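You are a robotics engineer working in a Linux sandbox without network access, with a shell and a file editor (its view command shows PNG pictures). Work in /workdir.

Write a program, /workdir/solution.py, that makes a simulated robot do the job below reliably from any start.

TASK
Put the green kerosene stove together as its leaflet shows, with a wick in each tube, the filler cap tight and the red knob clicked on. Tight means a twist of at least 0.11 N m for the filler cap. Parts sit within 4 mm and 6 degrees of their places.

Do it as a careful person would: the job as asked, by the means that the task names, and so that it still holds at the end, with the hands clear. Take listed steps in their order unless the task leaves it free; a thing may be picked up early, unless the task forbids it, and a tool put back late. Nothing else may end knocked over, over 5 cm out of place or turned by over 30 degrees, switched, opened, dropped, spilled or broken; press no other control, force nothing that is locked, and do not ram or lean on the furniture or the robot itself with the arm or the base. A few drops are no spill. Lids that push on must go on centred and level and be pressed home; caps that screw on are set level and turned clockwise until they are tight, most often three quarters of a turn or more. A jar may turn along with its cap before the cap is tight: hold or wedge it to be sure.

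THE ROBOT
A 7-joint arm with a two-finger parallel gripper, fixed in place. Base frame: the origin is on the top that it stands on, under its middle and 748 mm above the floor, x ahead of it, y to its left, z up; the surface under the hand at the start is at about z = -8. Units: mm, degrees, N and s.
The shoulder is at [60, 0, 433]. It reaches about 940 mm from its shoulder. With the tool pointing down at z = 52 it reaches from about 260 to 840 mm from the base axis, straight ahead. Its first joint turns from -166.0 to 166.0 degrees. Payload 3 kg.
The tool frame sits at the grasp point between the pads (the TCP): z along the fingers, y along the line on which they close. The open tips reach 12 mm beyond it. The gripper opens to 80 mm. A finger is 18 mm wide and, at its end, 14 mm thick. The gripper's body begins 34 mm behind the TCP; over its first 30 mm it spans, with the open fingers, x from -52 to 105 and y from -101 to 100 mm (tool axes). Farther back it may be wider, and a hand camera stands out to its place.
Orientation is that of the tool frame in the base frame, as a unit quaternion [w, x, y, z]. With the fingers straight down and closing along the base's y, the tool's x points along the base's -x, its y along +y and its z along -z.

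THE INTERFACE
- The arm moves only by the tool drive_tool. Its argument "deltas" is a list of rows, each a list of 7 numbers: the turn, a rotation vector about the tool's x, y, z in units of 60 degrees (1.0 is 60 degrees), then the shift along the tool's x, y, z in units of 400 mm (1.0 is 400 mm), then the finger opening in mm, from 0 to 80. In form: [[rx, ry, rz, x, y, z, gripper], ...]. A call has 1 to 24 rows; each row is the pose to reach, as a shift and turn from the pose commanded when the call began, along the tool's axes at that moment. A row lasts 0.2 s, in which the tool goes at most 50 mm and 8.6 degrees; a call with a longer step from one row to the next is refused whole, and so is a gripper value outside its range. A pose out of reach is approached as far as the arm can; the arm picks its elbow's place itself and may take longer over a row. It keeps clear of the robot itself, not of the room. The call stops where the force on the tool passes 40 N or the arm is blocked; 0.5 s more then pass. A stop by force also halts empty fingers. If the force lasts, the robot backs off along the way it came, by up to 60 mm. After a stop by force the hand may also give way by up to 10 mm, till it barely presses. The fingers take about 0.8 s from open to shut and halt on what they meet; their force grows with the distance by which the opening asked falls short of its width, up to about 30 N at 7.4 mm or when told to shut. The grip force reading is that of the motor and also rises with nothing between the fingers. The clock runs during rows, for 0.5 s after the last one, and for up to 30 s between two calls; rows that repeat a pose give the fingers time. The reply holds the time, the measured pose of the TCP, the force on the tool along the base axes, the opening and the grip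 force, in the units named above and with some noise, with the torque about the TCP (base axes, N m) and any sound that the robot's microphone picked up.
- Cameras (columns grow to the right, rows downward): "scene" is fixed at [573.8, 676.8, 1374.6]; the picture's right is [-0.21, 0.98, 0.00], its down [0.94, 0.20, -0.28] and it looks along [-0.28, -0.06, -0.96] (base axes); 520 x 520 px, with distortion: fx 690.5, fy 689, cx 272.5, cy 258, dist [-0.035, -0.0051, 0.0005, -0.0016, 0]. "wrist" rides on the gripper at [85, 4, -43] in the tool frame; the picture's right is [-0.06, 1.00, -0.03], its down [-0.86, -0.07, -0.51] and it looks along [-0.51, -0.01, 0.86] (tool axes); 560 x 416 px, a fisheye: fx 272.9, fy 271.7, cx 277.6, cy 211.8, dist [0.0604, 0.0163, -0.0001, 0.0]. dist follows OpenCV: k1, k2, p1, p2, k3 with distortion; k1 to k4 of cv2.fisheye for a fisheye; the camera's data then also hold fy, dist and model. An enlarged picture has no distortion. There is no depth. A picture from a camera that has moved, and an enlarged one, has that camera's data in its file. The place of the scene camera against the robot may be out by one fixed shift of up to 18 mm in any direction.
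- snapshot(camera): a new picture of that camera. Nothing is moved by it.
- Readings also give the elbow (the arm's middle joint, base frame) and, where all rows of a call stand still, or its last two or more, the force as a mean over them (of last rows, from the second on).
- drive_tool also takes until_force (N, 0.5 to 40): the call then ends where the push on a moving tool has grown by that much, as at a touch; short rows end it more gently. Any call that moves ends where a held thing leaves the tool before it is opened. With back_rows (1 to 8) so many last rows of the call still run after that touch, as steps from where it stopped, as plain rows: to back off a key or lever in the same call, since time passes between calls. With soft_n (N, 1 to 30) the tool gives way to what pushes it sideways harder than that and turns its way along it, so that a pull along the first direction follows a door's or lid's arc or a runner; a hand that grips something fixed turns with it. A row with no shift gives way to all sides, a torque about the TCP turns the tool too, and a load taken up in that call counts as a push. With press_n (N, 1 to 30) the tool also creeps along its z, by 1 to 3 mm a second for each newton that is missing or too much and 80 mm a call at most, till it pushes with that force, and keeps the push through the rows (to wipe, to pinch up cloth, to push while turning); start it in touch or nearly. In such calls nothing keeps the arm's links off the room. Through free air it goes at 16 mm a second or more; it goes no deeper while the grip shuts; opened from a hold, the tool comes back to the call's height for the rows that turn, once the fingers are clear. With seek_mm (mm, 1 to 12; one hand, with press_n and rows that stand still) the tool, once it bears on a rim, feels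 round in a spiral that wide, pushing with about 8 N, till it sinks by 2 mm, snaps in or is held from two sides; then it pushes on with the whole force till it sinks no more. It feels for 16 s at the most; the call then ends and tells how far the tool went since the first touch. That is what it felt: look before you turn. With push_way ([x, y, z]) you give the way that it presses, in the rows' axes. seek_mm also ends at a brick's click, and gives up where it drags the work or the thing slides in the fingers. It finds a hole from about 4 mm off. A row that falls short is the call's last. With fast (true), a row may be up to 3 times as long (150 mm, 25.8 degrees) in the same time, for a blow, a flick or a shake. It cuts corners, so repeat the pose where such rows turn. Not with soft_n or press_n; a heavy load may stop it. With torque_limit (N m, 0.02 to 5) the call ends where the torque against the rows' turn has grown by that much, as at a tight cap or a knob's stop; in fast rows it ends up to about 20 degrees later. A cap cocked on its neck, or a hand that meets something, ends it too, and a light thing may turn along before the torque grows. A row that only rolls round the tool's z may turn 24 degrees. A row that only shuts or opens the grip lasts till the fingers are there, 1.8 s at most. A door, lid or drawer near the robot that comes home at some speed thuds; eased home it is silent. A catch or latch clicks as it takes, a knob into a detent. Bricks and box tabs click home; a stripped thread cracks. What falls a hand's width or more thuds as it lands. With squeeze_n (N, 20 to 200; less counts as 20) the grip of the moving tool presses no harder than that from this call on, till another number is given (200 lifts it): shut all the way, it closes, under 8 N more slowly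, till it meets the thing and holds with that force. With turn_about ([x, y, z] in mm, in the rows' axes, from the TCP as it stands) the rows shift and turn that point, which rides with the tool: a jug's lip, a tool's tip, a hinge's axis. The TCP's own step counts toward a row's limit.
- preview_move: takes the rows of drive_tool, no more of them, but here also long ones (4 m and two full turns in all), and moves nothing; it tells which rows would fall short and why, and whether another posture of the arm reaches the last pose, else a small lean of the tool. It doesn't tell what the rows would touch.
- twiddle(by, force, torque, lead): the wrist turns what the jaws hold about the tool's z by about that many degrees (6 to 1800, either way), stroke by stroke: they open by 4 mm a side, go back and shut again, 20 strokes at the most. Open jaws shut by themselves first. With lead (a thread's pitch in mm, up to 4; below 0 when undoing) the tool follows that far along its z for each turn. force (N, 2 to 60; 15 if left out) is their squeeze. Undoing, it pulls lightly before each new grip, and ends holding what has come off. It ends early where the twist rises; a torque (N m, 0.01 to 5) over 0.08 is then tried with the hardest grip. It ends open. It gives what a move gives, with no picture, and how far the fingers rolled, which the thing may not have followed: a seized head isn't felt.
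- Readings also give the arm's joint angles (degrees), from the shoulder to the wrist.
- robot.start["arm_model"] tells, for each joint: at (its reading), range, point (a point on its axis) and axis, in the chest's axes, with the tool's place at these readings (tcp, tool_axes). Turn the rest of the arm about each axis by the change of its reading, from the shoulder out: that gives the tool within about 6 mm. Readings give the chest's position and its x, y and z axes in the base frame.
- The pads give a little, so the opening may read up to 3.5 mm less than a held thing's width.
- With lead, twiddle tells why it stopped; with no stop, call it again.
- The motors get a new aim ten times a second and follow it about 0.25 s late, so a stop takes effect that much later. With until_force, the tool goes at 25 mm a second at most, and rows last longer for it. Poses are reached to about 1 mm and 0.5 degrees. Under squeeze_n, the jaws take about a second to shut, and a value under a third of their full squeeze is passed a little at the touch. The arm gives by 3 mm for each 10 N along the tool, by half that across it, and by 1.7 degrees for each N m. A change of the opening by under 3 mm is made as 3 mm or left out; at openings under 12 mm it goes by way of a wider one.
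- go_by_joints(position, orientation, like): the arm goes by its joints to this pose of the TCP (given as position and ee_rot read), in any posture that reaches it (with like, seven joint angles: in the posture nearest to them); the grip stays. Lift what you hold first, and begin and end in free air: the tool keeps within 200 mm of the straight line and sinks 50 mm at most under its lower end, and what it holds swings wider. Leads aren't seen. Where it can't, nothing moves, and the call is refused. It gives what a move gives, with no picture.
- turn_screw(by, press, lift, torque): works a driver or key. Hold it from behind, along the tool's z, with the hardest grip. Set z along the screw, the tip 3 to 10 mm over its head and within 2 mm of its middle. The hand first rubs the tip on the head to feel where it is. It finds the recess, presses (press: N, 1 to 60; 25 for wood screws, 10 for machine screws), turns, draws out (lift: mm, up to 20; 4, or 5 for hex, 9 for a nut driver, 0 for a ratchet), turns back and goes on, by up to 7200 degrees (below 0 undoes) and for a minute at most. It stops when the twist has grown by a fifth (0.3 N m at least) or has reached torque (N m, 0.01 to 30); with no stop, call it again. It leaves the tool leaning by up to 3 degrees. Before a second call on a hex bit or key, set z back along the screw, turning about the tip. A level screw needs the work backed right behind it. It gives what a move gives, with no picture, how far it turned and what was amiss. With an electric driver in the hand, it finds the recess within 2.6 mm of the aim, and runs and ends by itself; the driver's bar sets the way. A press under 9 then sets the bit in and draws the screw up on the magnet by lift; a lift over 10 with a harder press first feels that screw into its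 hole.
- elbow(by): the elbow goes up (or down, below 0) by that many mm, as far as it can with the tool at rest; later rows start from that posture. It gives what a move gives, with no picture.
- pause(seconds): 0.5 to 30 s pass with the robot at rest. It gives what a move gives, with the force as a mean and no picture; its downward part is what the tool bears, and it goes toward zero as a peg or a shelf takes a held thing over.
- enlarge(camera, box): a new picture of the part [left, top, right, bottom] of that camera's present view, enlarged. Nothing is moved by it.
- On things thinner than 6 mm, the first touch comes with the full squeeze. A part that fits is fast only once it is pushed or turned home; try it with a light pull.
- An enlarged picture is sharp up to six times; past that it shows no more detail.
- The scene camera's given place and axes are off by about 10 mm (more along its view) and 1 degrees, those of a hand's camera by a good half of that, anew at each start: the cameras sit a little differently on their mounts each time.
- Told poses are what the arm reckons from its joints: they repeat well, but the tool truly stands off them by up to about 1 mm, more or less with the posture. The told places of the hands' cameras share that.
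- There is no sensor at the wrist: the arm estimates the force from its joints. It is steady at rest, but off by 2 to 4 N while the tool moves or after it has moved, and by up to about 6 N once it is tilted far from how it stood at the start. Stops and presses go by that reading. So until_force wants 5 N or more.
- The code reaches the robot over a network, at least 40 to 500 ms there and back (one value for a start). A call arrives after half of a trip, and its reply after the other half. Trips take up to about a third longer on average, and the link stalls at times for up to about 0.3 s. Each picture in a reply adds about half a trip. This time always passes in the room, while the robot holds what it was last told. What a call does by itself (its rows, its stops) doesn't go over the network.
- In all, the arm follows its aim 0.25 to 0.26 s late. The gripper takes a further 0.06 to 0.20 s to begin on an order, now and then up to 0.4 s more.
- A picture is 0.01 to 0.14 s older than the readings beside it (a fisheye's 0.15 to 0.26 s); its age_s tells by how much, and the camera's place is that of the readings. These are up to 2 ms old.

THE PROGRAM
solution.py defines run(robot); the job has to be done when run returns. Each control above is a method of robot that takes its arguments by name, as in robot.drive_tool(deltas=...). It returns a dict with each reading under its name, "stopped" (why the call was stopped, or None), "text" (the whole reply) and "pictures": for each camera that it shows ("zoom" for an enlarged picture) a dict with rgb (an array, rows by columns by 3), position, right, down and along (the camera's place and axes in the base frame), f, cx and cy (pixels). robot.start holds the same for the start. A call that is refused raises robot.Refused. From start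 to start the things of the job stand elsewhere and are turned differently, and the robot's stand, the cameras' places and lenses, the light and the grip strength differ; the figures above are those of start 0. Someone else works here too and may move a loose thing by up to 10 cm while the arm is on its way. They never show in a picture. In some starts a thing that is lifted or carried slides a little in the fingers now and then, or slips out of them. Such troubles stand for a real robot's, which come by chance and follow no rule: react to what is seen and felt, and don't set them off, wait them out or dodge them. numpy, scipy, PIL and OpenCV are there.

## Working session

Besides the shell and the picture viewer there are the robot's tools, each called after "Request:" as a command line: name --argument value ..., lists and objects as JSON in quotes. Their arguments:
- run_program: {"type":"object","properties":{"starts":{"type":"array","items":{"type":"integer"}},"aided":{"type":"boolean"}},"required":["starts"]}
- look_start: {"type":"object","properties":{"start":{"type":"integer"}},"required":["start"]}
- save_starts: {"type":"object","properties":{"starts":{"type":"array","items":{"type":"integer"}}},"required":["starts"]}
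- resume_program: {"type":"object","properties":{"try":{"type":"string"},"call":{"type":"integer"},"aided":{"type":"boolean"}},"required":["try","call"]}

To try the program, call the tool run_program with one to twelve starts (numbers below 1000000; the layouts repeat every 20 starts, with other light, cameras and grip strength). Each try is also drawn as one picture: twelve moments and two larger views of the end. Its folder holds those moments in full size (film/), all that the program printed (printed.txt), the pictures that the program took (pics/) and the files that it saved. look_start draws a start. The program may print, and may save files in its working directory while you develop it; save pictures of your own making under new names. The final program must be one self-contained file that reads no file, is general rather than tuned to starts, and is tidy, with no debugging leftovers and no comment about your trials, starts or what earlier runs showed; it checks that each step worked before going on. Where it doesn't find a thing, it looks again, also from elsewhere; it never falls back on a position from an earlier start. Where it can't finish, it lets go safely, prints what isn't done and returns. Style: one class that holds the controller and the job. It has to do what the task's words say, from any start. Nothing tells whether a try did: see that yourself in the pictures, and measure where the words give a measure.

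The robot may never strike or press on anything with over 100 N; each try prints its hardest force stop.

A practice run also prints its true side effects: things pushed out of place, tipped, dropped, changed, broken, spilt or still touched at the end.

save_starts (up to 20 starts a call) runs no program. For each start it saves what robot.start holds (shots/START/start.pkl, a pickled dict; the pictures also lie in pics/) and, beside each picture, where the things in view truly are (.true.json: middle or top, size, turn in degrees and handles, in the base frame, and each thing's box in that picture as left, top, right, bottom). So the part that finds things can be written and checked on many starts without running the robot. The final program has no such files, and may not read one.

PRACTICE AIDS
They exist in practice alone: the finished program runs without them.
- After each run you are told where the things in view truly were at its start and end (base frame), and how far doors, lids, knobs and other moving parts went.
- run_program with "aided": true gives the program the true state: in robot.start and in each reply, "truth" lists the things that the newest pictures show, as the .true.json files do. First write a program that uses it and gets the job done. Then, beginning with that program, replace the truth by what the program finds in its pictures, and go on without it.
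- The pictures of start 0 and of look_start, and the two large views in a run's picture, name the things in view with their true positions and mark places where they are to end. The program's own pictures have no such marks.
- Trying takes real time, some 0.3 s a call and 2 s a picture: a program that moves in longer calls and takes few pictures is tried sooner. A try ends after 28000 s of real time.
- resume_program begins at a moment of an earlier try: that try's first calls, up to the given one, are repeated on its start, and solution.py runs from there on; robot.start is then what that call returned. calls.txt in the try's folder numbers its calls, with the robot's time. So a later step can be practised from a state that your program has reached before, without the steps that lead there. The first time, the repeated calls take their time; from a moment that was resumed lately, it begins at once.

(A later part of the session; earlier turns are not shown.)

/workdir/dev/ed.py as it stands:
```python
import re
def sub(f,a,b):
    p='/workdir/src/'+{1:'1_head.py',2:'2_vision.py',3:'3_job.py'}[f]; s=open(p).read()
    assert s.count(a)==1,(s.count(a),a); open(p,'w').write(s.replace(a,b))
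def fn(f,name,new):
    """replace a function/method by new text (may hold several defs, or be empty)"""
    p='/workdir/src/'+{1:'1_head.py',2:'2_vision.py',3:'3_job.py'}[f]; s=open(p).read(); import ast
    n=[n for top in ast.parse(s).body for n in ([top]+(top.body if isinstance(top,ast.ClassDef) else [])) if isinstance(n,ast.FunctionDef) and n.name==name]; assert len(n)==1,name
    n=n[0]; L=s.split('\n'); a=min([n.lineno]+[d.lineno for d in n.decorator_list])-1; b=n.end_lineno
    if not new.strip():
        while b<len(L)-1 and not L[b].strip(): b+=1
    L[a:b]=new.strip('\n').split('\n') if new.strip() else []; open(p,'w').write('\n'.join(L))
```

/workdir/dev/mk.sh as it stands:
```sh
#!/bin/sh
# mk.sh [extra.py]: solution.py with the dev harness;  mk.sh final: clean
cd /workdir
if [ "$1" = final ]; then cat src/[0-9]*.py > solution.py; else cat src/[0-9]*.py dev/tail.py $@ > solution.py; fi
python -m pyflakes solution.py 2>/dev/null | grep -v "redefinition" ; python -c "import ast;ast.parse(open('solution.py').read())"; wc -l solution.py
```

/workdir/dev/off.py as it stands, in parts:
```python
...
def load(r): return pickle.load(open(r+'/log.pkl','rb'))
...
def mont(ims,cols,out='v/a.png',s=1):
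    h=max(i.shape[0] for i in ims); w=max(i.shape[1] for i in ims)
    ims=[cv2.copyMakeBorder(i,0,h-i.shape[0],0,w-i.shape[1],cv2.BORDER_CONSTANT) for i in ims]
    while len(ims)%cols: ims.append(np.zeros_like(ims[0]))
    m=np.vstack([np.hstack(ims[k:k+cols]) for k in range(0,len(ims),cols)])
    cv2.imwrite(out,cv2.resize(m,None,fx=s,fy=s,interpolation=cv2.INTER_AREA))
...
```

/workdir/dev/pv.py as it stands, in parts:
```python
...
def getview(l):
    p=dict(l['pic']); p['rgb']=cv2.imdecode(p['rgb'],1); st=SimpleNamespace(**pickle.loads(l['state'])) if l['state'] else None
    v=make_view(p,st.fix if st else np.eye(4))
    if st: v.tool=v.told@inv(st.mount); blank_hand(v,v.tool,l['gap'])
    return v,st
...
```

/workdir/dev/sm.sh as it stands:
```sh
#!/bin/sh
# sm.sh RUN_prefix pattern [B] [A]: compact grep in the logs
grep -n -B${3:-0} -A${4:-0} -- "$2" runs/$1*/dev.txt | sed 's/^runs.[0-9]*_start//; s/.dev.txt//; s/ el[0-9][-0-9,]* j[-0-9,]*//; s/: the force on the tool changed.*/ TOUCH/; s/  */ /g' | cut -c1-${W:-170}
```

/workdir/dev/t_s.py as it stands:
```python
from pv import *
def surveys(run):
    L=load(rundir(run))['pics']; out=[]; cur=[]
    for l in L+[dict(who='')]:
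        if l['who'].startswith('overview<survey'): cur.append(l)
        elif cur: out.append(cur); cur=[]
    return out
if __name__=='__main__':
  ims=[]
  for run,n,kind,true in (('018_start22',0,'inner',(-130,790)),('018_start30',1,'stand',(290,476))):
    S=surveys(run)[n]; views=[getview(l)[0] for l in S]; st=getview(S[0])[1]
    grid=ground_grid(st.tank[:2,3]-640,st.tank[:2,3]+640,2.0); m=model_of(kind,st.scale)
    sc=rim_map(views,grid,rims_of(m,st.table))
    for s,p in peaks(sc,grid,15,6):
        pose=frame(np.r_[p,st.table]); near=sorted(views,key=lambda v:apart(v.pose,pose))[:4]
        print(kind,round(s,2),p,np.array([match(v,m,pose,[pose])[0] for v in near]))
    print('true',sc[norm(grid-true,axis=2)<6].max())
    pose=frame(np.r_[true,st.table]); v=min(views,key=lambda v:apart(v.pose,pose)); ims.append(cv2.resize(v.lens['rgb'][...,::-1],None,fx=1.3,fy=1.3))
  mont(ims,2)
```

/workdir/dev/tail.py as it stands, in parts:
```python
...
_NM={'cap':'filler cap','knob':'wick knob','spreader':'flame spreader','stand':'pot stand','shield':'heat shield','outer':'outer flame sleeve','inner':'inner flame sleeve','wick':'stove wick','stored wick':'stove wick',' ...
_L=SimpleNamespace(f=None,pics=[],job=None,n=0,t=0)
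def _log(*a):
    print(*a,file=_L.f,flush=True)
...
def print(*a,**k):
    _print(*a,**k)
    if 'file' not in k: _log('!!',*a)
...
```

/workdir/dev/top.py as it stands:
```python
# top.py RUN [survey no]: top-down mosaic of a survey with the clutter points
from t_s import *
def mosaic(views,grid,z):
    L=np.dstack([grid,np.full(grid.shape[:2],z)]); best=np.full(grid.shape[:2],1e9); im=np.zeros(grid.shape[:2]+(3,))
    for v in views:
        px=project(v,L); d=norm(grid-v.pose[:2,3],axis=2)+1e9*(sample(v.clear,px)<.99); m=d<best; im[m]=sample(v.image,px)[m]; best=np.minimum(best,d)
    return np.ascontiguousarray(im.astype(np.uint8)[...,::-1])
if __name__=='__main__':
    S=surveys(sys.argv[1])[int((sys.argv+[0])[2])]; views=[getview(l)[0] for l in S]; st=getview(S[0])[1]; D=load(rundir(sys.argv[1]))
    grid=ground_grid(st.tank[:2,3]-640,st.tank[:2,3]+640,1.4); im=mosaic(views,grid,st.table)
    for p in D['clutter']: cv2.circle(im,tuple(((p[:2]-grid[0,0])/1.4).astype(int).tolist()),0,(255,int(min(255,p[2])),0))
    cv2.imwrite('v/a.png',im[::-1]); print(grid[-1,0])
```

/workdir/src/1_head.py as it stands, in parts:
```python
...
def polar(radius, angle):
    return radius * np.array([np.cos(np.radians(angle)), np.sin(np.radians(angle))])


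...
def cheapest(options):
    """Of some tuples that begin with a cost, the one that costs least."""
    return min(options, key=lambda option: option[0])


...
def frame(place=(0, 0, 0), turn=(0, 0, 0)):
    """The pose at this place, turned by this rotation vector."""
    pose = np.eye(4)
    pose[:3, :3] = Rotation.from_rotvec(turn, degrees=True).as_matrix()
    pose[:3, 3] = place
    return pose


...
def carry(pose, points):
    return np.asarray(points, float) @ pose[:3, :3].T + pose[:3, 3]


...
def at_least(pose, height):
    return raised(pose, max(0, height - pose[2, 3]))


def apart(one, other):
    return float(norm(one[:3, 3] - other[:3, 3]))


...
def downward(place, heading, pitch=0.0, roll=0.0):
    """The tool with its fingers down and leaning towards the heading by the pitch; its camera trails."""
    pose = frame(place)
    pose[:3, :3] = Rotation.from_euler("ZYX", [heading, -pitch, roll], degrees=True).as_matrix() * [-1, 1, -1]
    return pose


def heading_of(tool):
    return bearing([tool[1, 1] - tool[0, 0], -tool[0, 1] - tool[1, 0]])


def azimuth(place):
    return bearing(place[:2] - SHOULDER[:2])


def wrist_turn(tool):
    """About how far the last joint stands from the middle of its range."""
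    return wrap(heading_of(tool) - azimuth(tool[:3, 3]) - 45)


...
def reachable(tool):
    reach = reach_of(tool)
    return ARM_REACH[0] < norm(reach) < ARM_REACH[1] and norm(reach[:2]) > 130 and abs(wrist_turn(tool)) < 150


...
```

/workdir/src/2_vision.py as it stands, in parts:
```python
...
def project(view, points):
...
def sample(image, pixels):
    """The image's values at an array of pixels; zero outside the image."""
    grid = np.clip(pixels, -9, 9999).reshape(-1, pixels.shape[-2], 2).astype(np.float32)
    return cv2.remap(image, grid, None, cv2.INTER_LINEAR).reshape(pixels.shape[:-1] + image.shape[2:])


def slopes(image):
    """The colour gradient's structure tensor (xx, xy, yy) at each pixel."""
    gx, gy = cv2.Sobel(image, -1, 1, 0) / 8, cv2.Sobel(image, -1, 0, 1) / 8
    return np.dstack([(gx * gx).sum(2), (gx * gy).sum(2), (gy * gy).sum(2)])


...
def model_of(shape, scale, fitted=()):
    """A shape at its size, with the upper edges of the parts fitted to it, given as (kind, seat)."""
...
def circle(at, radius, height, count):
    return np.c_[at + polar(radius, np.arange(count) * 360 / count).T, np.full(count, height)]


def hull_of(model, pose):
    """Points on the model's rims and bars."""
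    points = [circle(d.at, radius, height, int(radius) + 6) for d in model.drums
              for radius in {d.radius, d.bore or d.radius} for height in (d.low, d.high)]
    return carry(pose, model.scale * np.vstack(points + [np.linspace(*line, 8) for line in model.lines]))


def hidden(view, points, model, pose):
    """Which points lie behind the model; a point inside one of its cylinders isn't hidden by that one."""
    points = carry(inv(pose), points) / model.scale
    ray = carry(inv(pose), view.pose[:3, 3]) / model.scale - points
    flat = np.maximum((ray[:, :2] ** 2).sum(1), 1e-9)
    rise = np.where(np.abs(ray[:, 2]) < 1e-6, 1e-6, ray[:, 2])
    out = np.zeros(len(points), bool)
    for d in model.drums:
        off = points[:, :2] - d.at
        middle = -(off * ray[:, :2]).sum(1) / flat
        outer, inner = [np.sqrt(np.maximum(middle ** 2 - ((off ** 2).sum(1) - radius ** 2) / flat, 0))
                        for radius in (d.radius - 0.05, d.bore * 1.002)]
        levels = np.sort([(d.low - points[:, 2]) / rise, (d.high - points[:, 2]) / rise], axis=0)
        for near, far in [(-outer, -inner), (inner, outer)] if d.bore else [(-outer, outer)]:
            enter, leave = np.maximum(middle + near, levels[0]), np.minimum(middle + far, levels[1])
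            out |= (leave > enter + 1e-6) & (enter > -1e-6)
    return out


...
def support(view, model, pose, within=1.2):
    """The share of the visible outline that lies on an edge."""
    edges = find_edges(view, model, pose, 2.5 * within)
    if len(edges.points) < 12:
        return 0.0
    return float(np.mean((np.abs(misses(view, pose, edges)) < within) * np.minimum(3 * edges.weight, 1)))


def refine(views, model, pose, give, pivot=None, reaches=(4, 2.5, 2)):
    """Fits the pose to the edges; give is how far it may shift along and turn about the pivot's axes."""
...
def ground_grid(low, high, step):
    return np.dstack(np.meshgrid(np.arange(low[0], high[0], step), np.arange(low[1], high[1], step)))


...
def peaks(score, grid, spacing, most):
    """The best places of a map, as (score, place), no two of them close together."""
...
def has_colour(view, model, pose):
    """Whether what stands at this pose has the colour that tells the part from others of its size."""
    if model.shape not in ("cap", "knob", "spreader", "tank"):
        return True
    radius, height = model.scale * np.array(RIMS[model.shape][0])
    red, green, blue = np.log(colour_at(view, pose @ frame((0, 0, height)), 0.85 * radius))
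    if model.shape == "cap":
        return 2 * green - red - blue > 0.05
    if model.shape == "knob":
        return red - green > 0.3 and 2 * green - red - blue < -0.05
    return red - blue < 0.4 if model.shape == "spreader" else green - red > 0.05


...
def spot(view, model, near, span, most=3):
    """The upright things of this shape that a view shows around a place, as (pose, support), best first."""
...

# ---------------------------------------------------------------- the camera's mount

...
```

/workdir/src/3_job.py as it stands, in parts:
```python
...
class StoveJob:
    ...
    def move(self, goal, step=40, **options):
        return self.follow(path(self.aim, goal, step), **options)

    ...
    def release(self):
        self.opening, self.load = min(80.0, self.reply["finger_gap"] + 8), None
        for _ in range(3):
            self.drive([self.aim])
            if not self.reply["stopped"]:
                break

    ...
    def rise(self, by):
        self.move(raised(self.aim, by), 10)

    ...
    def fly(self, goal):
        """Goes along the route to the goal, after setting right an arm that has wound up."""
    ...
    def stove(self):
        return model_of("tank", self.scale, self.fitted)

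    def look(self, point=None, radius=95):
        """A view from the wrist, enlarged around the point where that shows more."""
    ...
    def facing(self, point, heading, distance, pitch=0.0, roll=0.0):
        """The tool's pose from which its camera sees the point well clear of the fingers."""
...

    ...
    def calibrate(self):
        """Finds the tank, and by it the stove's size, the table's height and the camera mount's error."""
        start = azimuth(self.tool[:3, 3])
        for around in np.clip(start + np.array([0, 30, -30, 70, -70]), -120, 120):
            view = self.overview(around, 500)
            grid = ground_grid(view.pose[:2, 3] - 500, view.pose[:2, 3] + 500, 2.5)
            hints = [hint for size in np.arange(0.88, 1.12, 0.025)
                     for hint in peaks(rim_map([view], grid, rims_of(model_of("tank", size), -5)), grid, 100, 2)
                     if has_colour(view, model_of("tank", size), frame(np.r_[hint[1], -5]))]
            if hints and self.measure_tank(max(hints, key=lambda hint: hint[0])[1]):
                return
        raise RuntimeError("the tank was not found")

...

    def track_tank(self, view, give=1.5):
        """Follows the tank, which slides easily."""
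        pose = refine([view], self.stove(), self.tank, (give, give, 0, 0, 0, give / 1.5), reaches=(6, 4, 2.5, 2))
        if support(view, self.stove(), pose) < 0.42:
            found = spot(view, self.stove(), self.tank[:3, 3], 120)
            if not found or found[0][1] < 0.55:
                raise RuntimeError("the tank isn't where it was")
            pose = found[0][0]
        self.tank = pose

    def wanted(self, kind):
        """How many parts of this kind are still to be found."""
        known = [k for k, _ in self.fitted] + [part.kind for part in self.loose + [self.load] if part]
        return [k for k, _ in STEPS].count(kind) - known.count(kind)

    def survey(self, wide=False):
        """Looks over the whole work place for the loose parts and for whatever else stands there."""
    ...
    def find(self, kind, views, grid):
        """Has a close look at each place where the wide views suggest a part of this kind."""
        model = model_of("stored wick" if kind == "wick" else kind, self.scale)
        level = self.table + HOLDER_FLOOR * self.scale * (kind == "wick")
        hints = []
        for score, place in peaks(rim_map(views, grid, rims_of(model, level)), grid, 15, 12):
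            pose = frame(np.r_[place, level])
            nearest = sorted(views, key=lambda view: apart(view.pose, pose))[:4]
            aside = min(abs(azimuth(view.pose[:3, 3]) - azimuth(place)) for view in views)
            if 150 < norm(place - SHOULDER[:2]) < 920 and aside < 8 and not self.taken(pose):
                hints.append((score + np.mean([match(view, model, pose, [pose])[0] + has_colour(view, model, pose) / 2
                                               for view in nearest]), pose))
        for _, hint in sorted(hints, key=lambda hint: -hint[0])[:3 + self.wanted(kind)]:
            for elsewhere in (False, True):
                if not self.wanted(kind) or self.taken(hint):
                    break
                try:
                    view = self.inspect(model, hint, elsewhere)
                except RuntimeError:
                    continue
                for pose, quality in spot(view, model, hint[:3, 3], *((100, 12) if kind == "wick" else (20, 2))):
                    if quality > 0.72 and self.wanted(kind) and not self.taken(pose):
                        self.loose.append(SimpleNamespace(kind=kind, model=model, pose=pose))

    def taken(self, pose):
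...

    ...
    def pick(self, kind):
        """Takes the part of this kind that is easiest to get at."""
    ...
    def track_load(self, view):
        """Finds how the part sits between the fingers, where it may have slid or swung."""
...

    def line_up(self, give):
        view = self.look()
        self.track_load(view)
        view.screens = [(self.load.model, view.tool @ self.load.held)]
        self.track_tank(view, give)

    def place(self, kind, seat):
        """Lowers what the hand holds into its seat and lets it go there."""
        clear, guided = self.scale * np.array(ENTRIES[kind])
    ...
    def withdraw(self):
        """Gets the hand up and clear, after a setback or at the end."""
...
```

```bash
cd /workdir && df -h . | tail -1 && du -sh runs && cat > dev/p6.py <<'E'
from ed import *
fn(3,'track_tank','''
    def track_tank(self, view, give=1.5):
        """Follows the tank, which slides easily, and tells whether it has stayed about where it was."""
        pose = refine([view], self.stove(), self.tank, (give, give, 0, 0, 0, give / 1.5), reaches=(6, 4, 2.5, 2))
        quality = support(view, self.stove(), pose)
        for other, rival in spot(view, self.stove(), self.tank[:3, 3], 120) if quality < 0.6 else []:
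            if rival > quality + 0.04:
                pose, quality = other, rival
        if quality < 0.42:
            raise RuntimeError("the tank isn't where it was")
        self.tank, before = pose, self.tank
        return apart(pose, before) < 6
''')
fn(3,'line_up','''
    def line_up(self, give):
        view = self.look()
        self.track_load(view)
        view.screens = [(self.load.model, view.tool @ self.load.held)]
        if not self.track_tank(view, give):
            raise RuntimeError("the tank has been moved")
''')
sub(2,'''("cap", "knob", "spreader", "tank"):''','''("cap", "knob", "spreader"):''')
sub(2,'''return red - blue < 0.4 if model.shape == "spreader" else green - red > 0.05''','''return red - blue < 0.4''')
sub(3,''', grid, 100, 2)
                     if has_colour(view, model_of("tank", size), frame(np.r_[hint[1], -5]))]
            if hints and self.''',''', grid, 100, 1)]
            if self.''')
sub(2,'''# ---------------------------------------------------------------- the camera's mount''','''# ---------------------------------------------------------------- parts that have fallen

def novelty(earlier, views, grid, height):
    """For each place of the grid, how much the views show there that earlier ones from the same places did not."""
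    level, total, count = np.dstack([grid, np.full(grid.shape[:2], height)]), 0, 0.5
    for pair in zip(earlier, views):
        old, new = [np.sqrt(slopes(np.log(sample(v.image, project(v, level)) + 25))[..., ::2].sum(2)) for v in pair]
        gain = np.maximum(new - 1.3 * cv2.dilate(old, np.ones((3, 3))) - 0.02, 0)
        weight = cv2.erode(sample(pair[1].clear, project(pair[1], level)), np.ones((9, 9)))
        weight = weight * np.exp(-(norm(grid - pair[1].pose[:2, 3], axis=2) / 450) ** 2)
        total, count = total + weight * gain / (gain + 0.02), count + weight
    return total / count


# ---------------------------------------------------------------- the camera's mount''')
E
cd dev && python p6.py && cd .. && cat > dev/t_n.py <<'E'
from top import *
ims=[]
for run,kind,true in (('019_start22','cap',(222,534)),('019_start0','shield',(12,670)),('019_start11','inner',(112,820)),('018_start30','stand',(290,476))):
    SS=surveys(run); SS=[S for S in SS if len(S)==13]; A,B=[[getview(l)[0] for l in S] for S in (SS[0],SS[-1])]; st=getview(SS[-1][0])[1]
    print(np.array([apart(a.pose,b.pose) for a,b in zip(A,B)]).max())
    grid=ground_grid(st.tank[:2,3]-480,st.tank[:2,3]+480,2.0); m=model_of(kind,st.scale); H=hull_of(m,frame()); mid=(H.min(0)+H.max(0))/2; R=norm(H-mid,axis=1).max()
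    N=novelty(A,B,grid,st.table+mid[2]); sc=cv2.GaussianBlur(N,(0,0),R/3)
    print(kind,[(round(s,2),(p-true).round()) for s,p in peaks(sc,grid,60,4)])
    ims+=[mosaic(B,grid,st.table)[::-1],cv2.cvtColor((np.clip(N*1.5,0,1)*255).astype(np.uint8),cv2.COLOR_GRAY2BGR)[::-1]]
mont(ims,4,s=.8)
E
python dev/t_n.py
```

```text
/dev/vda        252G  5.7G   76G   7% /
4.2G	runs
1.2630539150691984
cap [(0.42, array([3., 1.])), (0.12, array([-523.,  227.])), (0.12, array([239., 267.])), (0.11, array([-617.,   55.]))]
1.7056371763953615
shield [(0.11, array([13., -3.])), (0.1, array([ 43., -55.])), (0.09, array([-9., 53.])), (0.09, array([ 109., -131.]))]
1.3533642784792255
inner [(0.19, array([  1., -16.])), (0.1, array([57.,  6.])), (0.09, array([-57., -32.])), (0.08, array([  75., -338.]))]
2.5613098848659512
stand [(0.14, array([ 31., -65.])), (0.14, array([  75., -107.])), (0.14, array([-17., -29.])), (0.13, array([39., -5.]))]
```

View /workdir/v/a.png

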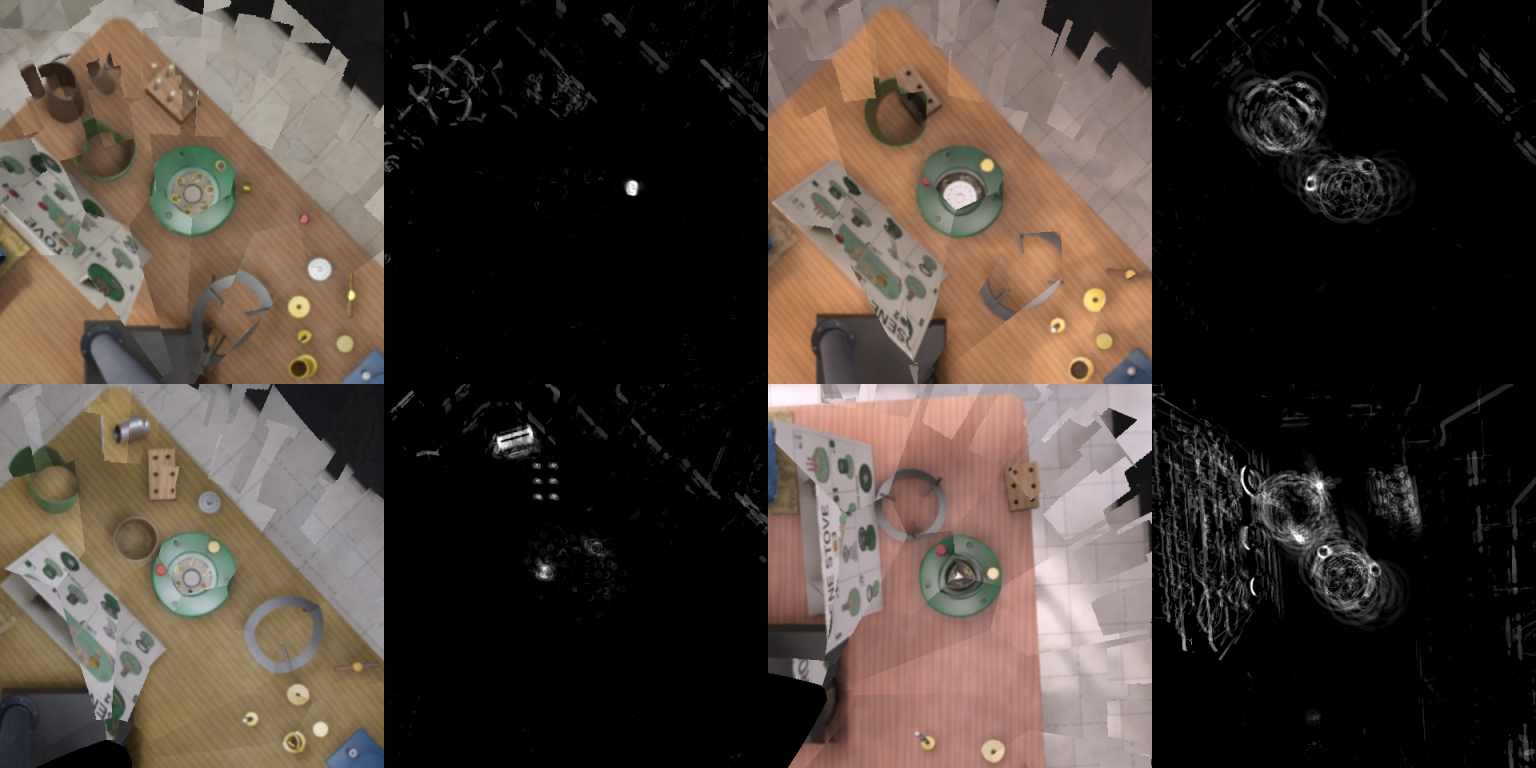

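```bash
cd /workdir && cat > dev/p7.py <<'E'
from ed import *
fn(3,'inspect','''
    def inspect(self, model, pose, earlier=(), margin=10):
        """A close view of what is expected at the pose, from a new side where little hides it."""
        middle, radius = ball_of(model, pose)
        radius = max(95, radius + margin)
        distance = max(2.1 * radius, (self.table + 230 + 2 * margin - middle[2]) / 0.9)
        screens = [(part.model, part.pose) for part in self.loose if apart(part.pose, pose) > 15]
        screens += [(self.stove(), self.tank)] * (model.shape != "tank")
        options = []
        for heading, pitch in product(heading_of(self.tool) + np.arange(0, 360, 20), (0, 20, -25, -50)):
            tool = self.facing(middle, heading, distance, pitch)
            eye = SimpleNamespace(pose=tool @ self.mount)
            if reachable(tool):
                covered = sum(hidden(eye, hull_of(model, pose), *screen).mean() for screen in screens)
                alike = sum(max(0, 1.5 - 2 * apart(eye.pose, view.pose) / distance) for view in earlier)
                turning = abs(wrist_turn(tool)) + abs(wrist_turn(tool) - wrist_turn(self.tool))
                options.append((covered + alike + abs(pitch) / 100 + turning / 1200, tool))
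        if not options:
            raise RuntimeError("it can't be looked at")
        self.fly(cheapest(options)[1])
        view = self.look(middle, radius)
        view.screens = screens
        return view
''')
sub(3,'''            for elsewhere in (False, True):
                if not self.wanted(kind) or self.taken(hint):
                    break
                try:
                    view = self.inspect(model, hint, elsewhere)
                except RuntimeError:
                    continue
                for pose, quality in spot(view, model,''','''            close = []
            while len(close) < 2 and self.wanted(kind) and not self.taken(hint):
                try:
                    close.append(self.inspect(model, hint, close))
                except RuntimeError:
                    break
                for pose, quality in spot(close[-1], model,''')
sub(2,'def hidden(view,','''def ball_of(model, pose):
    """The middle and the radius of a ball around the model."""
    hull = hull_of(model, np.eye(4))
    middle = np.r_[0, 0, hull[:, 2].max() / 2]
    return carry(pose, middle), norm(hull - middle, axis=1).max()


def hidden(view,''')
E
cd dev && python p7.py && cd .. && cat > dev/x3.py <<'E'
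def _truth(j,kind,near):
    r=j.robot.r.snapshot(camera='wrist'); T=[t for t in r['truth'] if t['name']==_NM[kind] and (kind!='wick' or t['tilt']>5)]
    return min(T,key=lambda t:norm(np.array(t['centre'])-near)) if T else None
def _drop(j,kind,rng):
    """take a part and let it fall somewhere towards the tank"""
    j.pick(kind); o=j.load.origin.pose[:3,3]; d=j.tank[:3,3]-o
    g=frame(np.r_[d[:2]*rng.uniform(.1,.75)+polar(rng.uniform(0,40),azimuth(o)+180),0])@j.aim
    g=downward(g[:3,3],heading_of(g),rng.choice([-55,-45,-30,-10,30,40])); 
    j.fly(g); j.rise(rng.uniform(0,20)); p=j.tool[:3,3]; j.release(); j.opening=60; j.rise(40); j.move(at_least(downward(j.aim[:3,3],heading_of(j.aim),-15),380))
    return _truth(j,kind,p)
def _main(j):
    j.calibrate(); j.survey(); rng=np.random.default_rng(int(abs(j.tank[0,3])*10))
    for kind in rng.permutation(['cap','knob','wick','inner','spreader','outer','shield','stand']).tolist():
        try:
            t=_drop(j,kind,rng); _log('DROP',kind,t and (t['centre'],t['tilt']))
            if not t or t['centre'][2]<-50: continue
            m=model_of(kind,j.scale); R=ball_of(m,frame())[1]; c=np.array(t['centre']); hint=frame(np.r_[c[:2]+rng.normal(0,3+R/6,2),j.table]); V=[]
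            j.clutter=np.vstack([j.clutter,circle(c[:2],.7*R,t['foot_top_z'][1],20)])
            for k in range(4): V.append(j.inspect(m,hint,V,70)); _L.pics[-1]['case']=(kind,t,hint,V[-1].screens)
        except (RuntimeError,j.robot.Refused) as e: _log('!!',kind,e); j.load and j.release(); j.withdraw()
E
dev/mk.sh dev/x3.py
```

```text
1330 solution.py
```

Request:
run_program --starts '[1,4,15,16,17,18,19,10]' --aided true

```text
start 1: the program ran to its end; ended at 490 s after 221 calls; force stops 0; side effects: kero knob on the floor; picture: runs/020_start1/film.png
truly, at the start (base frame, mm): stove tank middle [162.0, 479.0, 57.0], turned 52.0 degrees; stove wick middle [160.0, 705.0, 32.0], turned 44.0 degrees; stove wick middle [132.0, 673.0, 32.0], turned 178.0 degrees; stove wick middle [127.0, 733.0, 32.0], turned -177.0 degrees; stove wick middle [100.0, 700.0, 32.0], turned -159.0 degrees; stove wick middle [94.0, 760.0, 32.0], turned -47.0 degrees; stove wick middle [67.0, 727.0, 32.0], turned 28.0 degrees; inner flame sleeve middle [-26.0, 807.0, 41.0], turned -126.0 degrees; outer flame sleeve middle [-118.0, 710.0, 49.0], turned -145.0 degrees; flame spreader middle [523.0, 295.0, 12.0], turned -131.0 degrees; heat shield middle [-5.0, 604.0, 56.0], turned 144.0 degrees; pot stand middle [312.0, 249.0, 71.0], turned 177.0 degrees; filler cap middle [441.0, 368.0, 6.0], turned 82.0 degrees; wick knob middle [247.0, 648.0, 7.0], turned -161.0 degrees; stove leaflet middle [-119.0, 430.0, 126.0], turned 137.0 degrees; wick holder middle [113.0, 716.0, 11.0], turned 140.0 degrees
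truly, at the end (base frame, mm): stove tank middle [161.0, 479.0, 57.0], turned 52.0 degrees; stove wick middle [160.0, 705.0, 32.0], turned 44.0 degrees; stove wick middle [135.0, 673.0, 32.0], turned -175.0 degrees; stove wick middle [127.0, 733.0, 32.0], turned -177.0 degrees; stove wick middle [100.0, 700.0, 32.0], turned -159.0 degrees; stove wick middle [132.0, 592.0, 25.0], turned -27.0 degrees; stove wick middle [67.0, 727.0, 32.0], turned 28.0 degrees; inner flame sleeve middle [77.0, 641.0, 21.0], turned -154.0 degrees; outer flame sleeve middle [-1.0, 471.0, 64.0], turned -79.0 degrees; flame spreader middle [522.0, 296.0, 12.0], turned -131.0 degrees; heat shield middle [-5.0, 607.0, 56.0], turned 145.0 degrees; pot stand middle [352.0, 104.0, 71.0], turned -123.0 degrees; filler cap middle [281.0, 413.0, 6.0], turned 14.0 degrees; wick knob middle [1128.0, 488.0, -729.0], turned 64.0 degrees; wick holder middle [113.0, 716.0, 11.0], turned 140.0 degrees

start 4: the program ran to its end; ended at 546 s after 237 calls; force stops 0; side effects: kero inner on the floor; picture: runs/020_start4/film.png
truly, at the start (base frame, mm): stove tank middle [118.0, 447.0, 48.0], turned 129.0 degrees; stove wick middle [222.0, 583.0, 24.0], turned 50.0 degrees; stove wick middle [195.0, 555.0, 24.0], turned 178.0 degrees; stove wick middle [195.0, 610.0, 24.0], turned -41.0 degrees; stove wick middle [167.0, 582.0, 24.0], turned -174.0 degrees; stove wick middle [167.0, 638.0, 24.0], turned -155.0 degrees; stove wick middle [139.0, 610.0, 24.0], turned -169.0 degrees; inner flame sleeve middle [37.0, 722.0, 33.0], turned 31.0 degrees; outer flame sleeve middle [-132.0, 699.0, 40.0], turned 107.0 degrees; flame spreader middle [421.0, 326.0, 7.0], turned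 113.0 degrees; heat shield middle [288.0, 224.0, 47.0], turned 129.0 degrees; pot stand middle [-20.0, 600.0, 60.0], turned 160.0 degrees; filler cap middle [545.0, 226.0, 1.0], turned 22.0 degrees; wick knob middle [289.0, 477.0, 2.0], turned 35.0 degrees; barrel lid middle [477.0, 158.0, 3.0], turned 145.0 degrees; press barrel middle [449.0, 57.0, 42.0], turned 157.0 degrees
truly, at the end (base frame, mm): stove tank middle [119.0, 447.0, 48.0], turned 128.0 degrees; stove wick middle [211.0, 582.0, 23.0], turned -10.0 degrees; stove wick middle [195.0, 555.0, 24.0], turned 178.0 degrees; stove wick middle [195.0, 610.0, 24.0], turned -41.0 degrees; stove wick middle [167.0, 582.0, 24.0], turned -174.0 degrees; stove wick middle [167.0, 638.0, 24.0], turned -155.0 degrees; stove wick middle [139.0, 610.0, 24.0], turned -169.0 degrees; outer flame sleeve middle [-50.0, 645.0, 40.0], turned 111.0 degrees; flame spreader middle [314.0, 346.0, 7.0], turned -132.0 degrees; heat shield middle [178.0, 271.0, 47.0], turned 134.0 degrees; pot stand middle [135.0, 450.0, 116.0], turned 123.0 degrees; filler cap middle [496.0, 328.0, 1.0], turned -86.0 degrees; wick knob middle [237.0, 486.0, 6.0], turned 33.0 degrees; stove leaflet middle [-169.0, 401.0, 122.0], turned 131.0 degrees; wick holder middle [181.0, 596.0, 6.0], turned 135.0 degrees

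start 15: the program ran to its end; ended at 607 s after 251 calls; force stops 0; side effects: kero inner on the floor; picture: runs/020_start15/film.png
truly, at the start (base frame, mm): stove tank middle [142.0, 481.0, 50.0], turned 122.0 degrees; stove wick middle [96.0, 753.0, 24.0], turned 82.0 degrees; stove wick middle [85.0, 712.0, 24.0], turned 8.0 degrees; stove wick middle [55.0, 764.0, 24.0], turned 123.0 degrees; stove wick middle [43.0, 723.0, 24.0], turned -45.0 degrees; stove wick middle [14.0, 776.0, 24.0], turned -41.0 degrees; stove wick middle [2.0, 735.0, 24.0], turned 154.0 degrees; inner flame sleeve middle [-119.0, 772.0, 34.0], turned 30.0 degrees; outer flame sleeve middle [-182.0, 682.0, 42.0], turned 151.0 degrees; flame spreader middle [310.0, 376.0, 5.0], turned 173.0 degrees; heat shield middle [-28.0, 614.0, 49.0], turned 121.0 degrees; pot stand middle [242.0, 226.0, 64.0], turned 40.0 degrees; filler cap middle [316.0, 559.0, -1.0], turned 143.0 degrees; wick knob middle [255.0, 629.0, 0.0], turned -128.0 degrees; stove leaflet middle [-164.0, 411.0, 117.0], turned 139.0 degrees; wick holder middle [49.0, 744.0, 4.0], turned 164.0 degrees
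truly, at the end (base frame, mm): stove tank middle [142.0, 481.0, 50.0], turned 122.0 degrees; stove wick middle [91.0, 612.0, -4.0], turned -92.0 degrees; stove wick middle [85.0, 712.0, 24.0], turned 8.0 degrees; stove wick middle [55.0, 765.0, 24.0], turned 123.0 degrees; stove wick middle [43.0, 723.0, 24.0], turned -45.0 degrees; stove wick middle [14.0, 776.0, 24.0], turned -41.0 degrees; stove wick middle [2.0, 735.0, 24.0], turned 154.0 degrees; inner flame sleeve middle [333.0, 692.0, -725.0], turned 27.0 degrees; outer flame sleeve middle [-34.0, 455.0, 39.0], turned -138.0 degrees; flame spreader middle [250.0, 394.0, 5.0], turned 106.0 degrees; heat shield middle [-61.0, 646.0, 49.0], turned 121.0 degrees; pot stand middle [71.0, 321.0, 69.0], turned 32.0 degrees; filler cap middle [186.0, 566.0, 60.0], turned 59.0 degrees; wick knob middle [176.0, 325.0, 4.0], turned 42.0 degrees; plunger middle [404.0, 207.0, 51.0], turned 161.0 degrees; barrel lid middle [499.0, 258.0, 0.0], turned 138.0 degrees

start 16: the program ran to its end; ended at 465 s after 209 calls; force stops 0; side effects: kero spreader on the floor; kero shield on the floor; kero stand is still touched; picture: runs/020_start16/film.png
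truly, at the start (base frame, mm): stove tank middle [433.0, 219.0, 51.0], turned 100.0 degrees; stove wick middle [452.0, 564.0, 25.0], turned 134.0 degrees; stove wick middle [411.0, 552.0, 25.0], turned 31.0 degrees; stove wick middle [440.0, 606.0, 25.0], turned 31.0 degrees; stove wick middle [399.0, 593.0, 25.0], turned -33.0 degrees; stove wick middle [428.0, 647.0, 25.0], turned -18.0 degrees; stove wick middle [387.0, 635.0, 25.0], turned -17.0 degrees; inner flame sleeve middle [650.0, 586.0, 35.0], turned 142.0 degrees; outer flame sleeve middle [595.0, 497.0, 43.0], turned -46.0 degrees; flame spreader middle [514.0, 25.0, 6.0], turned 163.0 degrees; heat shield middle [428.0, 445.0, 50.0], turned 100.0 degrees; pot stand middle [362.0, -31.0, 65.0], turned 92.0 degrees; filler cap middle [567.0, 65.0, 0.0], turned 170.0 degrees; wick knob middle [515.0, -73.0, 1.0], turned -158.0 degrees; stove leaflet middle [225.0, 435.0, 121.0], turned 85.0 degrees; wick holder middle [419.0, 599.0, 5.0], turned 107.0 degrees
truly, at the end (base frame, mm): stove tank middle [433.0, 219.0, 51.0], turned 100.0 degrees; stove wick middle [452.0, 564.0, 25.0], turned 134.0 degrees; stove wick middle [411.0, 552.0, 25.0], turned 31.0 degrees; stove wick middle [440.0, 606.0, 25.0], turned 31.0 degrees; stove wick middle [399.0, 593.0, 25.0], turned -33.0 degrees; stove wick middle [425.0, 567.0, 46.0], turned -24.0 degrees; stove wick middle [387.0, 635.0, 25.0], turned -17.0 degrees; inner flame sleeve middle [547.0, 455.0, 35.0], turned 138.0 degrees; outer flame sleeve middle [610.0, 526.0, 43.0], turned -48.0 degrees; pot stand middle [253.0, 80.0, 98.0], turned 112.0 degrees; filler cap middle [482.0, 59.0, 0.0], turned 154.0 degrees; wick holder middle [419.0, 599.0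, 5.0], turned 107.0 degrees; stove leaflet middle [225.0, 435.0, 121.0], turned 85.0 degrees

start 17: the program ran to its end; ended at 413 s after 197 calls; force stops 0; side effects: kero inner on the floor; picture: runs/020_start17/film.png
truly, at the start (base frame, mm): stove tank middle [530.0, 327.0, 49.0], turned 110.0 degrees; stove wick middle [617.0, 548.0, 23.0], turned -90.0 degrees; stove wick middle [576.0, 538.0, 23.0], turned 55.0 degrees; stove wick middle [607.0, 589.0, 23.0], turned 157.0 degrees; stove wick middle [566.0, 579.0, 23.0], turned -74.0 degrees; stove wick middle [597.0, 630.0, 23.0], turned -26.0 degrees; stove wick middle [556.0, 620.0, 23.0], turned 71.0 degrees; inner flame sleeve middle [474.0, 666.0, 33.0], turned -105.0 degrees; outer flame sleeve middle [385.0, 669.0, 40.0], turned 70.0 degrees; flame spreader middle [635.0, 48.0, 4.0], turned -155.0 degrees; heat shield middle [469.0, 517.0, 48.0], turned 95.0 degrees; pot stand middle [398.0, 47.0, 62.0], turned -71.0 degrees; filler cap middle [597.0, 132.0, -2.0], turned -87.0 degrees; wick knob middle [670.0, 348.0, -1.0], turned -124.0 degrees; stove leaflet middle [240.0, 454.0, 121.0], turned 96.0 degrees
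truly, at the end (base frame, mm): stove tank middle [531.0, 328.0, 49.0], turned 110.0 degrees; stove wick middle [576.0, 460.0, -4.0], turned -110.0 degrees; stove wick middle [575.0, 538.0, 23.0], turned 55.0 degrees; stove wick middle [607.0, 589.0, 23.0], turned 157.0 degrees; stove wick middle [566.0, 579.0, 23.0], turned -74.0 degrees; stove wick middle [597.0, 630.0, 23.0], turned -26.0 degrees; stove wick middle [556.0, 620.0, 23.0], turned 71.0 degrees; inner flame sleeve middle [527.0, 1205.0, -726.0], turned 15.0 degrees; outer flame sleeve middle [392.0, 444.0, 39.0], turned -137.0 degrees; flame spreader middle [698.0, 8.0, 4.0], turned -153.0 degrees; heat shield middle [471.0, 524.0, 48.0], turned 94.0 degrees; pot stand middle [333.0, 55.0, 62.0], turned -21.0 degrees; filler cap middle [675.0, 157.0, 5.0], turned -19.0 degrees; wick knob middle [691.0, 329.0, -1.0], turned -3.0 degrees; barrel lid middle [611.0, -79.0, -1.0], turned 137.0 degrees; cross handle middle [731.0, -162.0, 4.0], turned 82.0 degrees

start 18: the program ran to its end; ended at 542 s after 246 calls; force stops 0; side effects: kero inner on the floor; picture: runs/020_start18/film.png
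truly, at the start (base frame, mm): stove tank middle [239.0, 478.0, 56.0], turned 142.0 degrees; stove wick middle [215.0, 717.0, 32.0], turned 78.0 degrees; stove wick middle [182.0, 691.0, 32.0], turned -48.0 degrees; stove wick middle [189.0, 749.0, 32.0], turned -146.0 degrees; stove wick middle [157.0, 723.0, 32.0], turned -54.0 degrees; stove wick middle [163.0, 782.0, 32.0], turned 150.0 degrees; stove wick middle [131.0, 756.0, 32.0], turned 89.0 degrees; inner flame sleeve middle [74.0, 819.0, 41.0], turned 24.0 degrees; outer flame sleeve middle [-48.0, 674.0, 49.0], turned 148.0 degrees; flame spreader middle [593.0, 291.0, 13.0], turned 99.0 degrees; heat shield middle [62.0, 608.0, 56.0], turned 122.0 degrees; pot stand middle [403.0, 225.0, 70.0], turned 111.0 degrees; filler cap middle [571.0, 390.0, 7.0], turned -21.0 degrees; wick knob middle [496.0, 348.0, 8.0], turned -118.0 degrees; plunger middle [526.0, 99.0, 57.0], turned 95.0 degrees; barrel lid middle [582.0, 199.0, 9.0], turned 77.0 degrees
truly, at the end (base frame, mm): stove tank middle [239.0, 478.0, 56.0], turned 142.0 degrees; stove wick middle [216.0, 717.0, 32.0], turned 78.0 degrees; stove wick middle [183.0, 691.0, 32.0], turned -47.0 degrees; stove wick middle [296.0, 626.0, 4.0], turned 170.0 degrees; stove wick middle [157.0, 724.0, 32.0], turned -53.0 degrees; stove wick middle [164.0, 783.0, 32.0], turned 150.0 degrees; stove wick middle [131.0, 756.0, 32.0], turned 89.0 degrees; outer flame sleeve middle [149.0, 631.0, 47.0], turned -149.0 degrees; flame spreader middle [387.0, 349.0, 14.0], turned -144.0 degrees; heat shield middle [144.0, 489.0, 121.0], turned 123.0 degrees; pot stand middle [321.0, 269.0, 70.0], turned 118.0 degrees; filler cap middle [523.0, 496.0, 13.0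], turned -89.0 degrees; wick knob middle [275.0, 270.0, 12.0], turned 171.0 degrees; stove leaflet middle [-42.0, 404.0, 130.0], turned 136.0 degrees; wick holder middle [173.0, 737.0, 12.0], turned 129.0 degrees

start 19: the program ran to its end; ended at 589 s after 235 calls; force stops 0; side effects: none; picture: runs/020_start19/film.png
truly, at the start (base frame, mm): stove tank middle [270.0, 481.0, 48.0], turned 145.0 degrees; stove wick middle [193.0, 682.0, 24.0], turned 51.0 degrees; stove wick middle [157.0, 666.0, 24.0], turned 41.0 degrees; stove wick middle [177.0, 718.0, 24.0], turned -113.0 degrees; stove wick middle [141.0, 702.0, 24.0], turned 167.0 degrees; stove wick middle [161.0, 755.0, 24.0], turned -138.0 degrees; stove wick middle [124.0, 738.0, 24.0], turned -120.0 degrees; inner flame sleeve middle [81.0, 803.0, 33.0], turned -55.0 degrees; outer flame sleeve middle [-111.0, 702.0, 40.0], turned 33.0 degrees; flame spreader middle [474.0, 353.0, 6.0], turned 135.0 degrees; heat shield middle [90.0, 593.0, 47.0], turned -168.0 degrees; pot stand middle [311.0, 157.0, 60.0], turned 145.0 degrees; filler cap middle [391.0, 404.0, 0.0], turned 53.0 degrees; wick knob middle [480.0, 442.0, 1.0], turned -153.0 degrees; stove leaflet middle [-57.0, 414.0, 123.0], turned 136.0 degrees; wick holder middle [159.0, 710.0, 5.0], turned 114.0 degrees
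truly, at the end (base frame, mm): stove tank middle [271.0, 481.0, 48.0], turned 145.0 degrees; stove wick middle [192.0, 683.0, 24.0], turned 50.0 degrees; stove wick middle [155.0, 667.0, 24.0], turned 40.0 degrees; stove wick middle [176.0, 719.0, 24.0], turned -114.0 degrees; stove wick middle [151.0, 551.0, -2.0], turned -118.0 degrees; stove wick middle [161.0, 756.0, 24.0], turned -139.0 degrees; stove wick middle [124.0, 740.0, 24.0], turned -120.0 degrees; inner flame sleeve middle [208.0, 614.0, 15.0], turned 34.0 degrees; outer flame sleeve middle [-137.0, 703.0, 40.0], turned 33.0 degrees; flame spreader middle [384.0, 319.0, 7.0], turned -141.0 degrees; heat shield middle [109.0, 466.0, 47.0], turned 3.0 degrees; pot stand middle [207.0, 333.0, 73.0], turned 127.0 degrees; filler cap middle [392.0, 402.0, 0.0], turned 53.0 degrees; wick knob middle [363.0, 405.0, 5.0], turned -63.0 degrees; plunger middle [449.0, 152.0, 60.0], turned 88.0 degrees; barrel lid middle [574.0, 136.0, 3.0], turned 127.0 degrees

start 10: the program ran to its end; ended at 510 s after 208 calls; force stops 0; side effects: none; picture: runs/020_start10/film.png
truly, at the start (base frame, mm): stove tank middle [415.0, 299.0, 49.0], turned 99.0 degrees; stove wick middle [562.0, 485.0, 25.0], turned -165.0 degrees; stove wick middle [524.0, 477.0, 25.0], turned -122.0 degrees; stove wick middle [554.0, 523.0, 25.0], turned 91.0 degrees; stove wick middle [516.0, 515.0, 25.0], turned 4.0 degrees; stove wick middle [547.0, 561.0, 25.0], turned -168.0 degrees; stove wick middle [508.0, 553.0, 25.0], turned -88.0 degrees; inner flame sleeve middle [501.0, 633.0, 34.0], turned 25.0 degrees; outer flame sleeve middle [303.0, 662.0, 41.0], turned 31.0 degrees; flame spreader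 middle [536.0, -49.0, 8.0], turned -42.0 degrees; heat shield middle [335.0, 24.0, 48.0], turned 9.0 degrees; pot stand middle [364.0, 508.0, 61.0], turned 94.0 degrees; filler cap middle [556.0, 129.0, 2.0], turned 19.0 degrees; wick knob middle [558.0, 177.0, 3.0], turned -103.0 degrees
truly, at the end (base frame, mm): stove tank middle [415.0, 298.0, 49.0], turned 99.0 degrees; stove wick middle [498.0, 411.0, 0.0], turned 154.0 degrees; stove wick middle [524.0, 477.0, 25.0], turned -122.0 degrees; stove wick middle [554.0, 523.0, 25.0], turned 91.0 degrees; stove wick middle [516.0, 515.0, 25.0], turned 4.0 degrees; stove wick middle [547.0, 562.0, 25.0], turned -168.0 degrees; stove wick middle [509.0, 554.0, 25.0], turned -88.0 degrees; inner flame sleeve middle [394.0, 418.0, 17.0], turned -81.0 degrees; outer flame sleeve middle [300.0, 667.0, 41.0], turned 29.0 degrees; flame spreader middle [417.0, 173.0, 9.0], turned -56.0 degrees; heat shield middle [335.0, 27.0, 48.0], turned 6.0 degrees; pot stand middle [346.0, 540.0, 61.0], turned -39.0 degrees; filler cap middle [554.0, 125.0, 2.0], turned 19.0 degrees; wick knob middle [584.0, 138.0, 3.0], turned -60.0 degrees; stove leaflet middle [122.0, 418.0, 125.0], turned 94.0 degrees; wick holder middle [535.0, 519.0, 7.0], turned 101.0 degrees
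```

```bash
cd /workdir && cat > dev/t_c.py <<'E'
from pv import *
C=[]
for r in sorted(glob.glob('runs/020_*')):
    L=[l for l in load(r)['pics'] if 'case' in l]
    for kind in dict.fromkeys(l['case'][0] for l in L):
        ls=[l for l in L if l['case'][0]==kind]
        if len(ls)==4: pickle.dump(ls,open('dev/cases/%02d.pkl'%len(C),'wb')); C.append(ls)
ims=[]
for n,ls in enumerate(C):
    kind,t,hint,_=ls[0]['case']; v,st=getview(ls[0]); R=ball_of(model_of(kind,st.scale),frame())[1]
    u=project(v,t['centre']); h=int(1.5*(R+5)*v.lens['f']/norm(t['centre']-v.pose[:3,3])); im=cv2.resize(cv2.getRectSubPix(v.lens['rgb'][...,::-1].copy(),(2*h,2*h),tuple(np.clip(u,0,500).tolist())),(150,150),interpolation=cv2.INTER_AREA)
    cv2.putText(im,'%d %s %d'%(n,kind[:4],t['tilt']),(2,12),0,0.42,(0,255,255),1); ims.append(im)
mont(ims,9)
E
mkdir -p dev/cases; python dev/t_c.py; W=120 dev/sm.sh 020 '!!'
```

```text
1:143:!! shield it isn't where it was
--
1:182:!! spreader it slipped out of the fingers
--
10:110:!! cap it isn't where it was
--
10:215:!! shield it slipped out of the fingers
--
10:225:!! outer it isn't where it was
--
16:223:!! outer it isn't where it was
--
17:128:!! inner the hand was stopped on its way
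--
17:166:!! knob the hand was stopped on its way
--
17:174:!! shield it isn't where it was
--
17:208:!! spreader it isn't where it was
--
18:167:!! inner the hand was stopped on its way
--
19:242:!! cap it isn't where it was
--
4:233:!! outer the hand was stopped on its way
```

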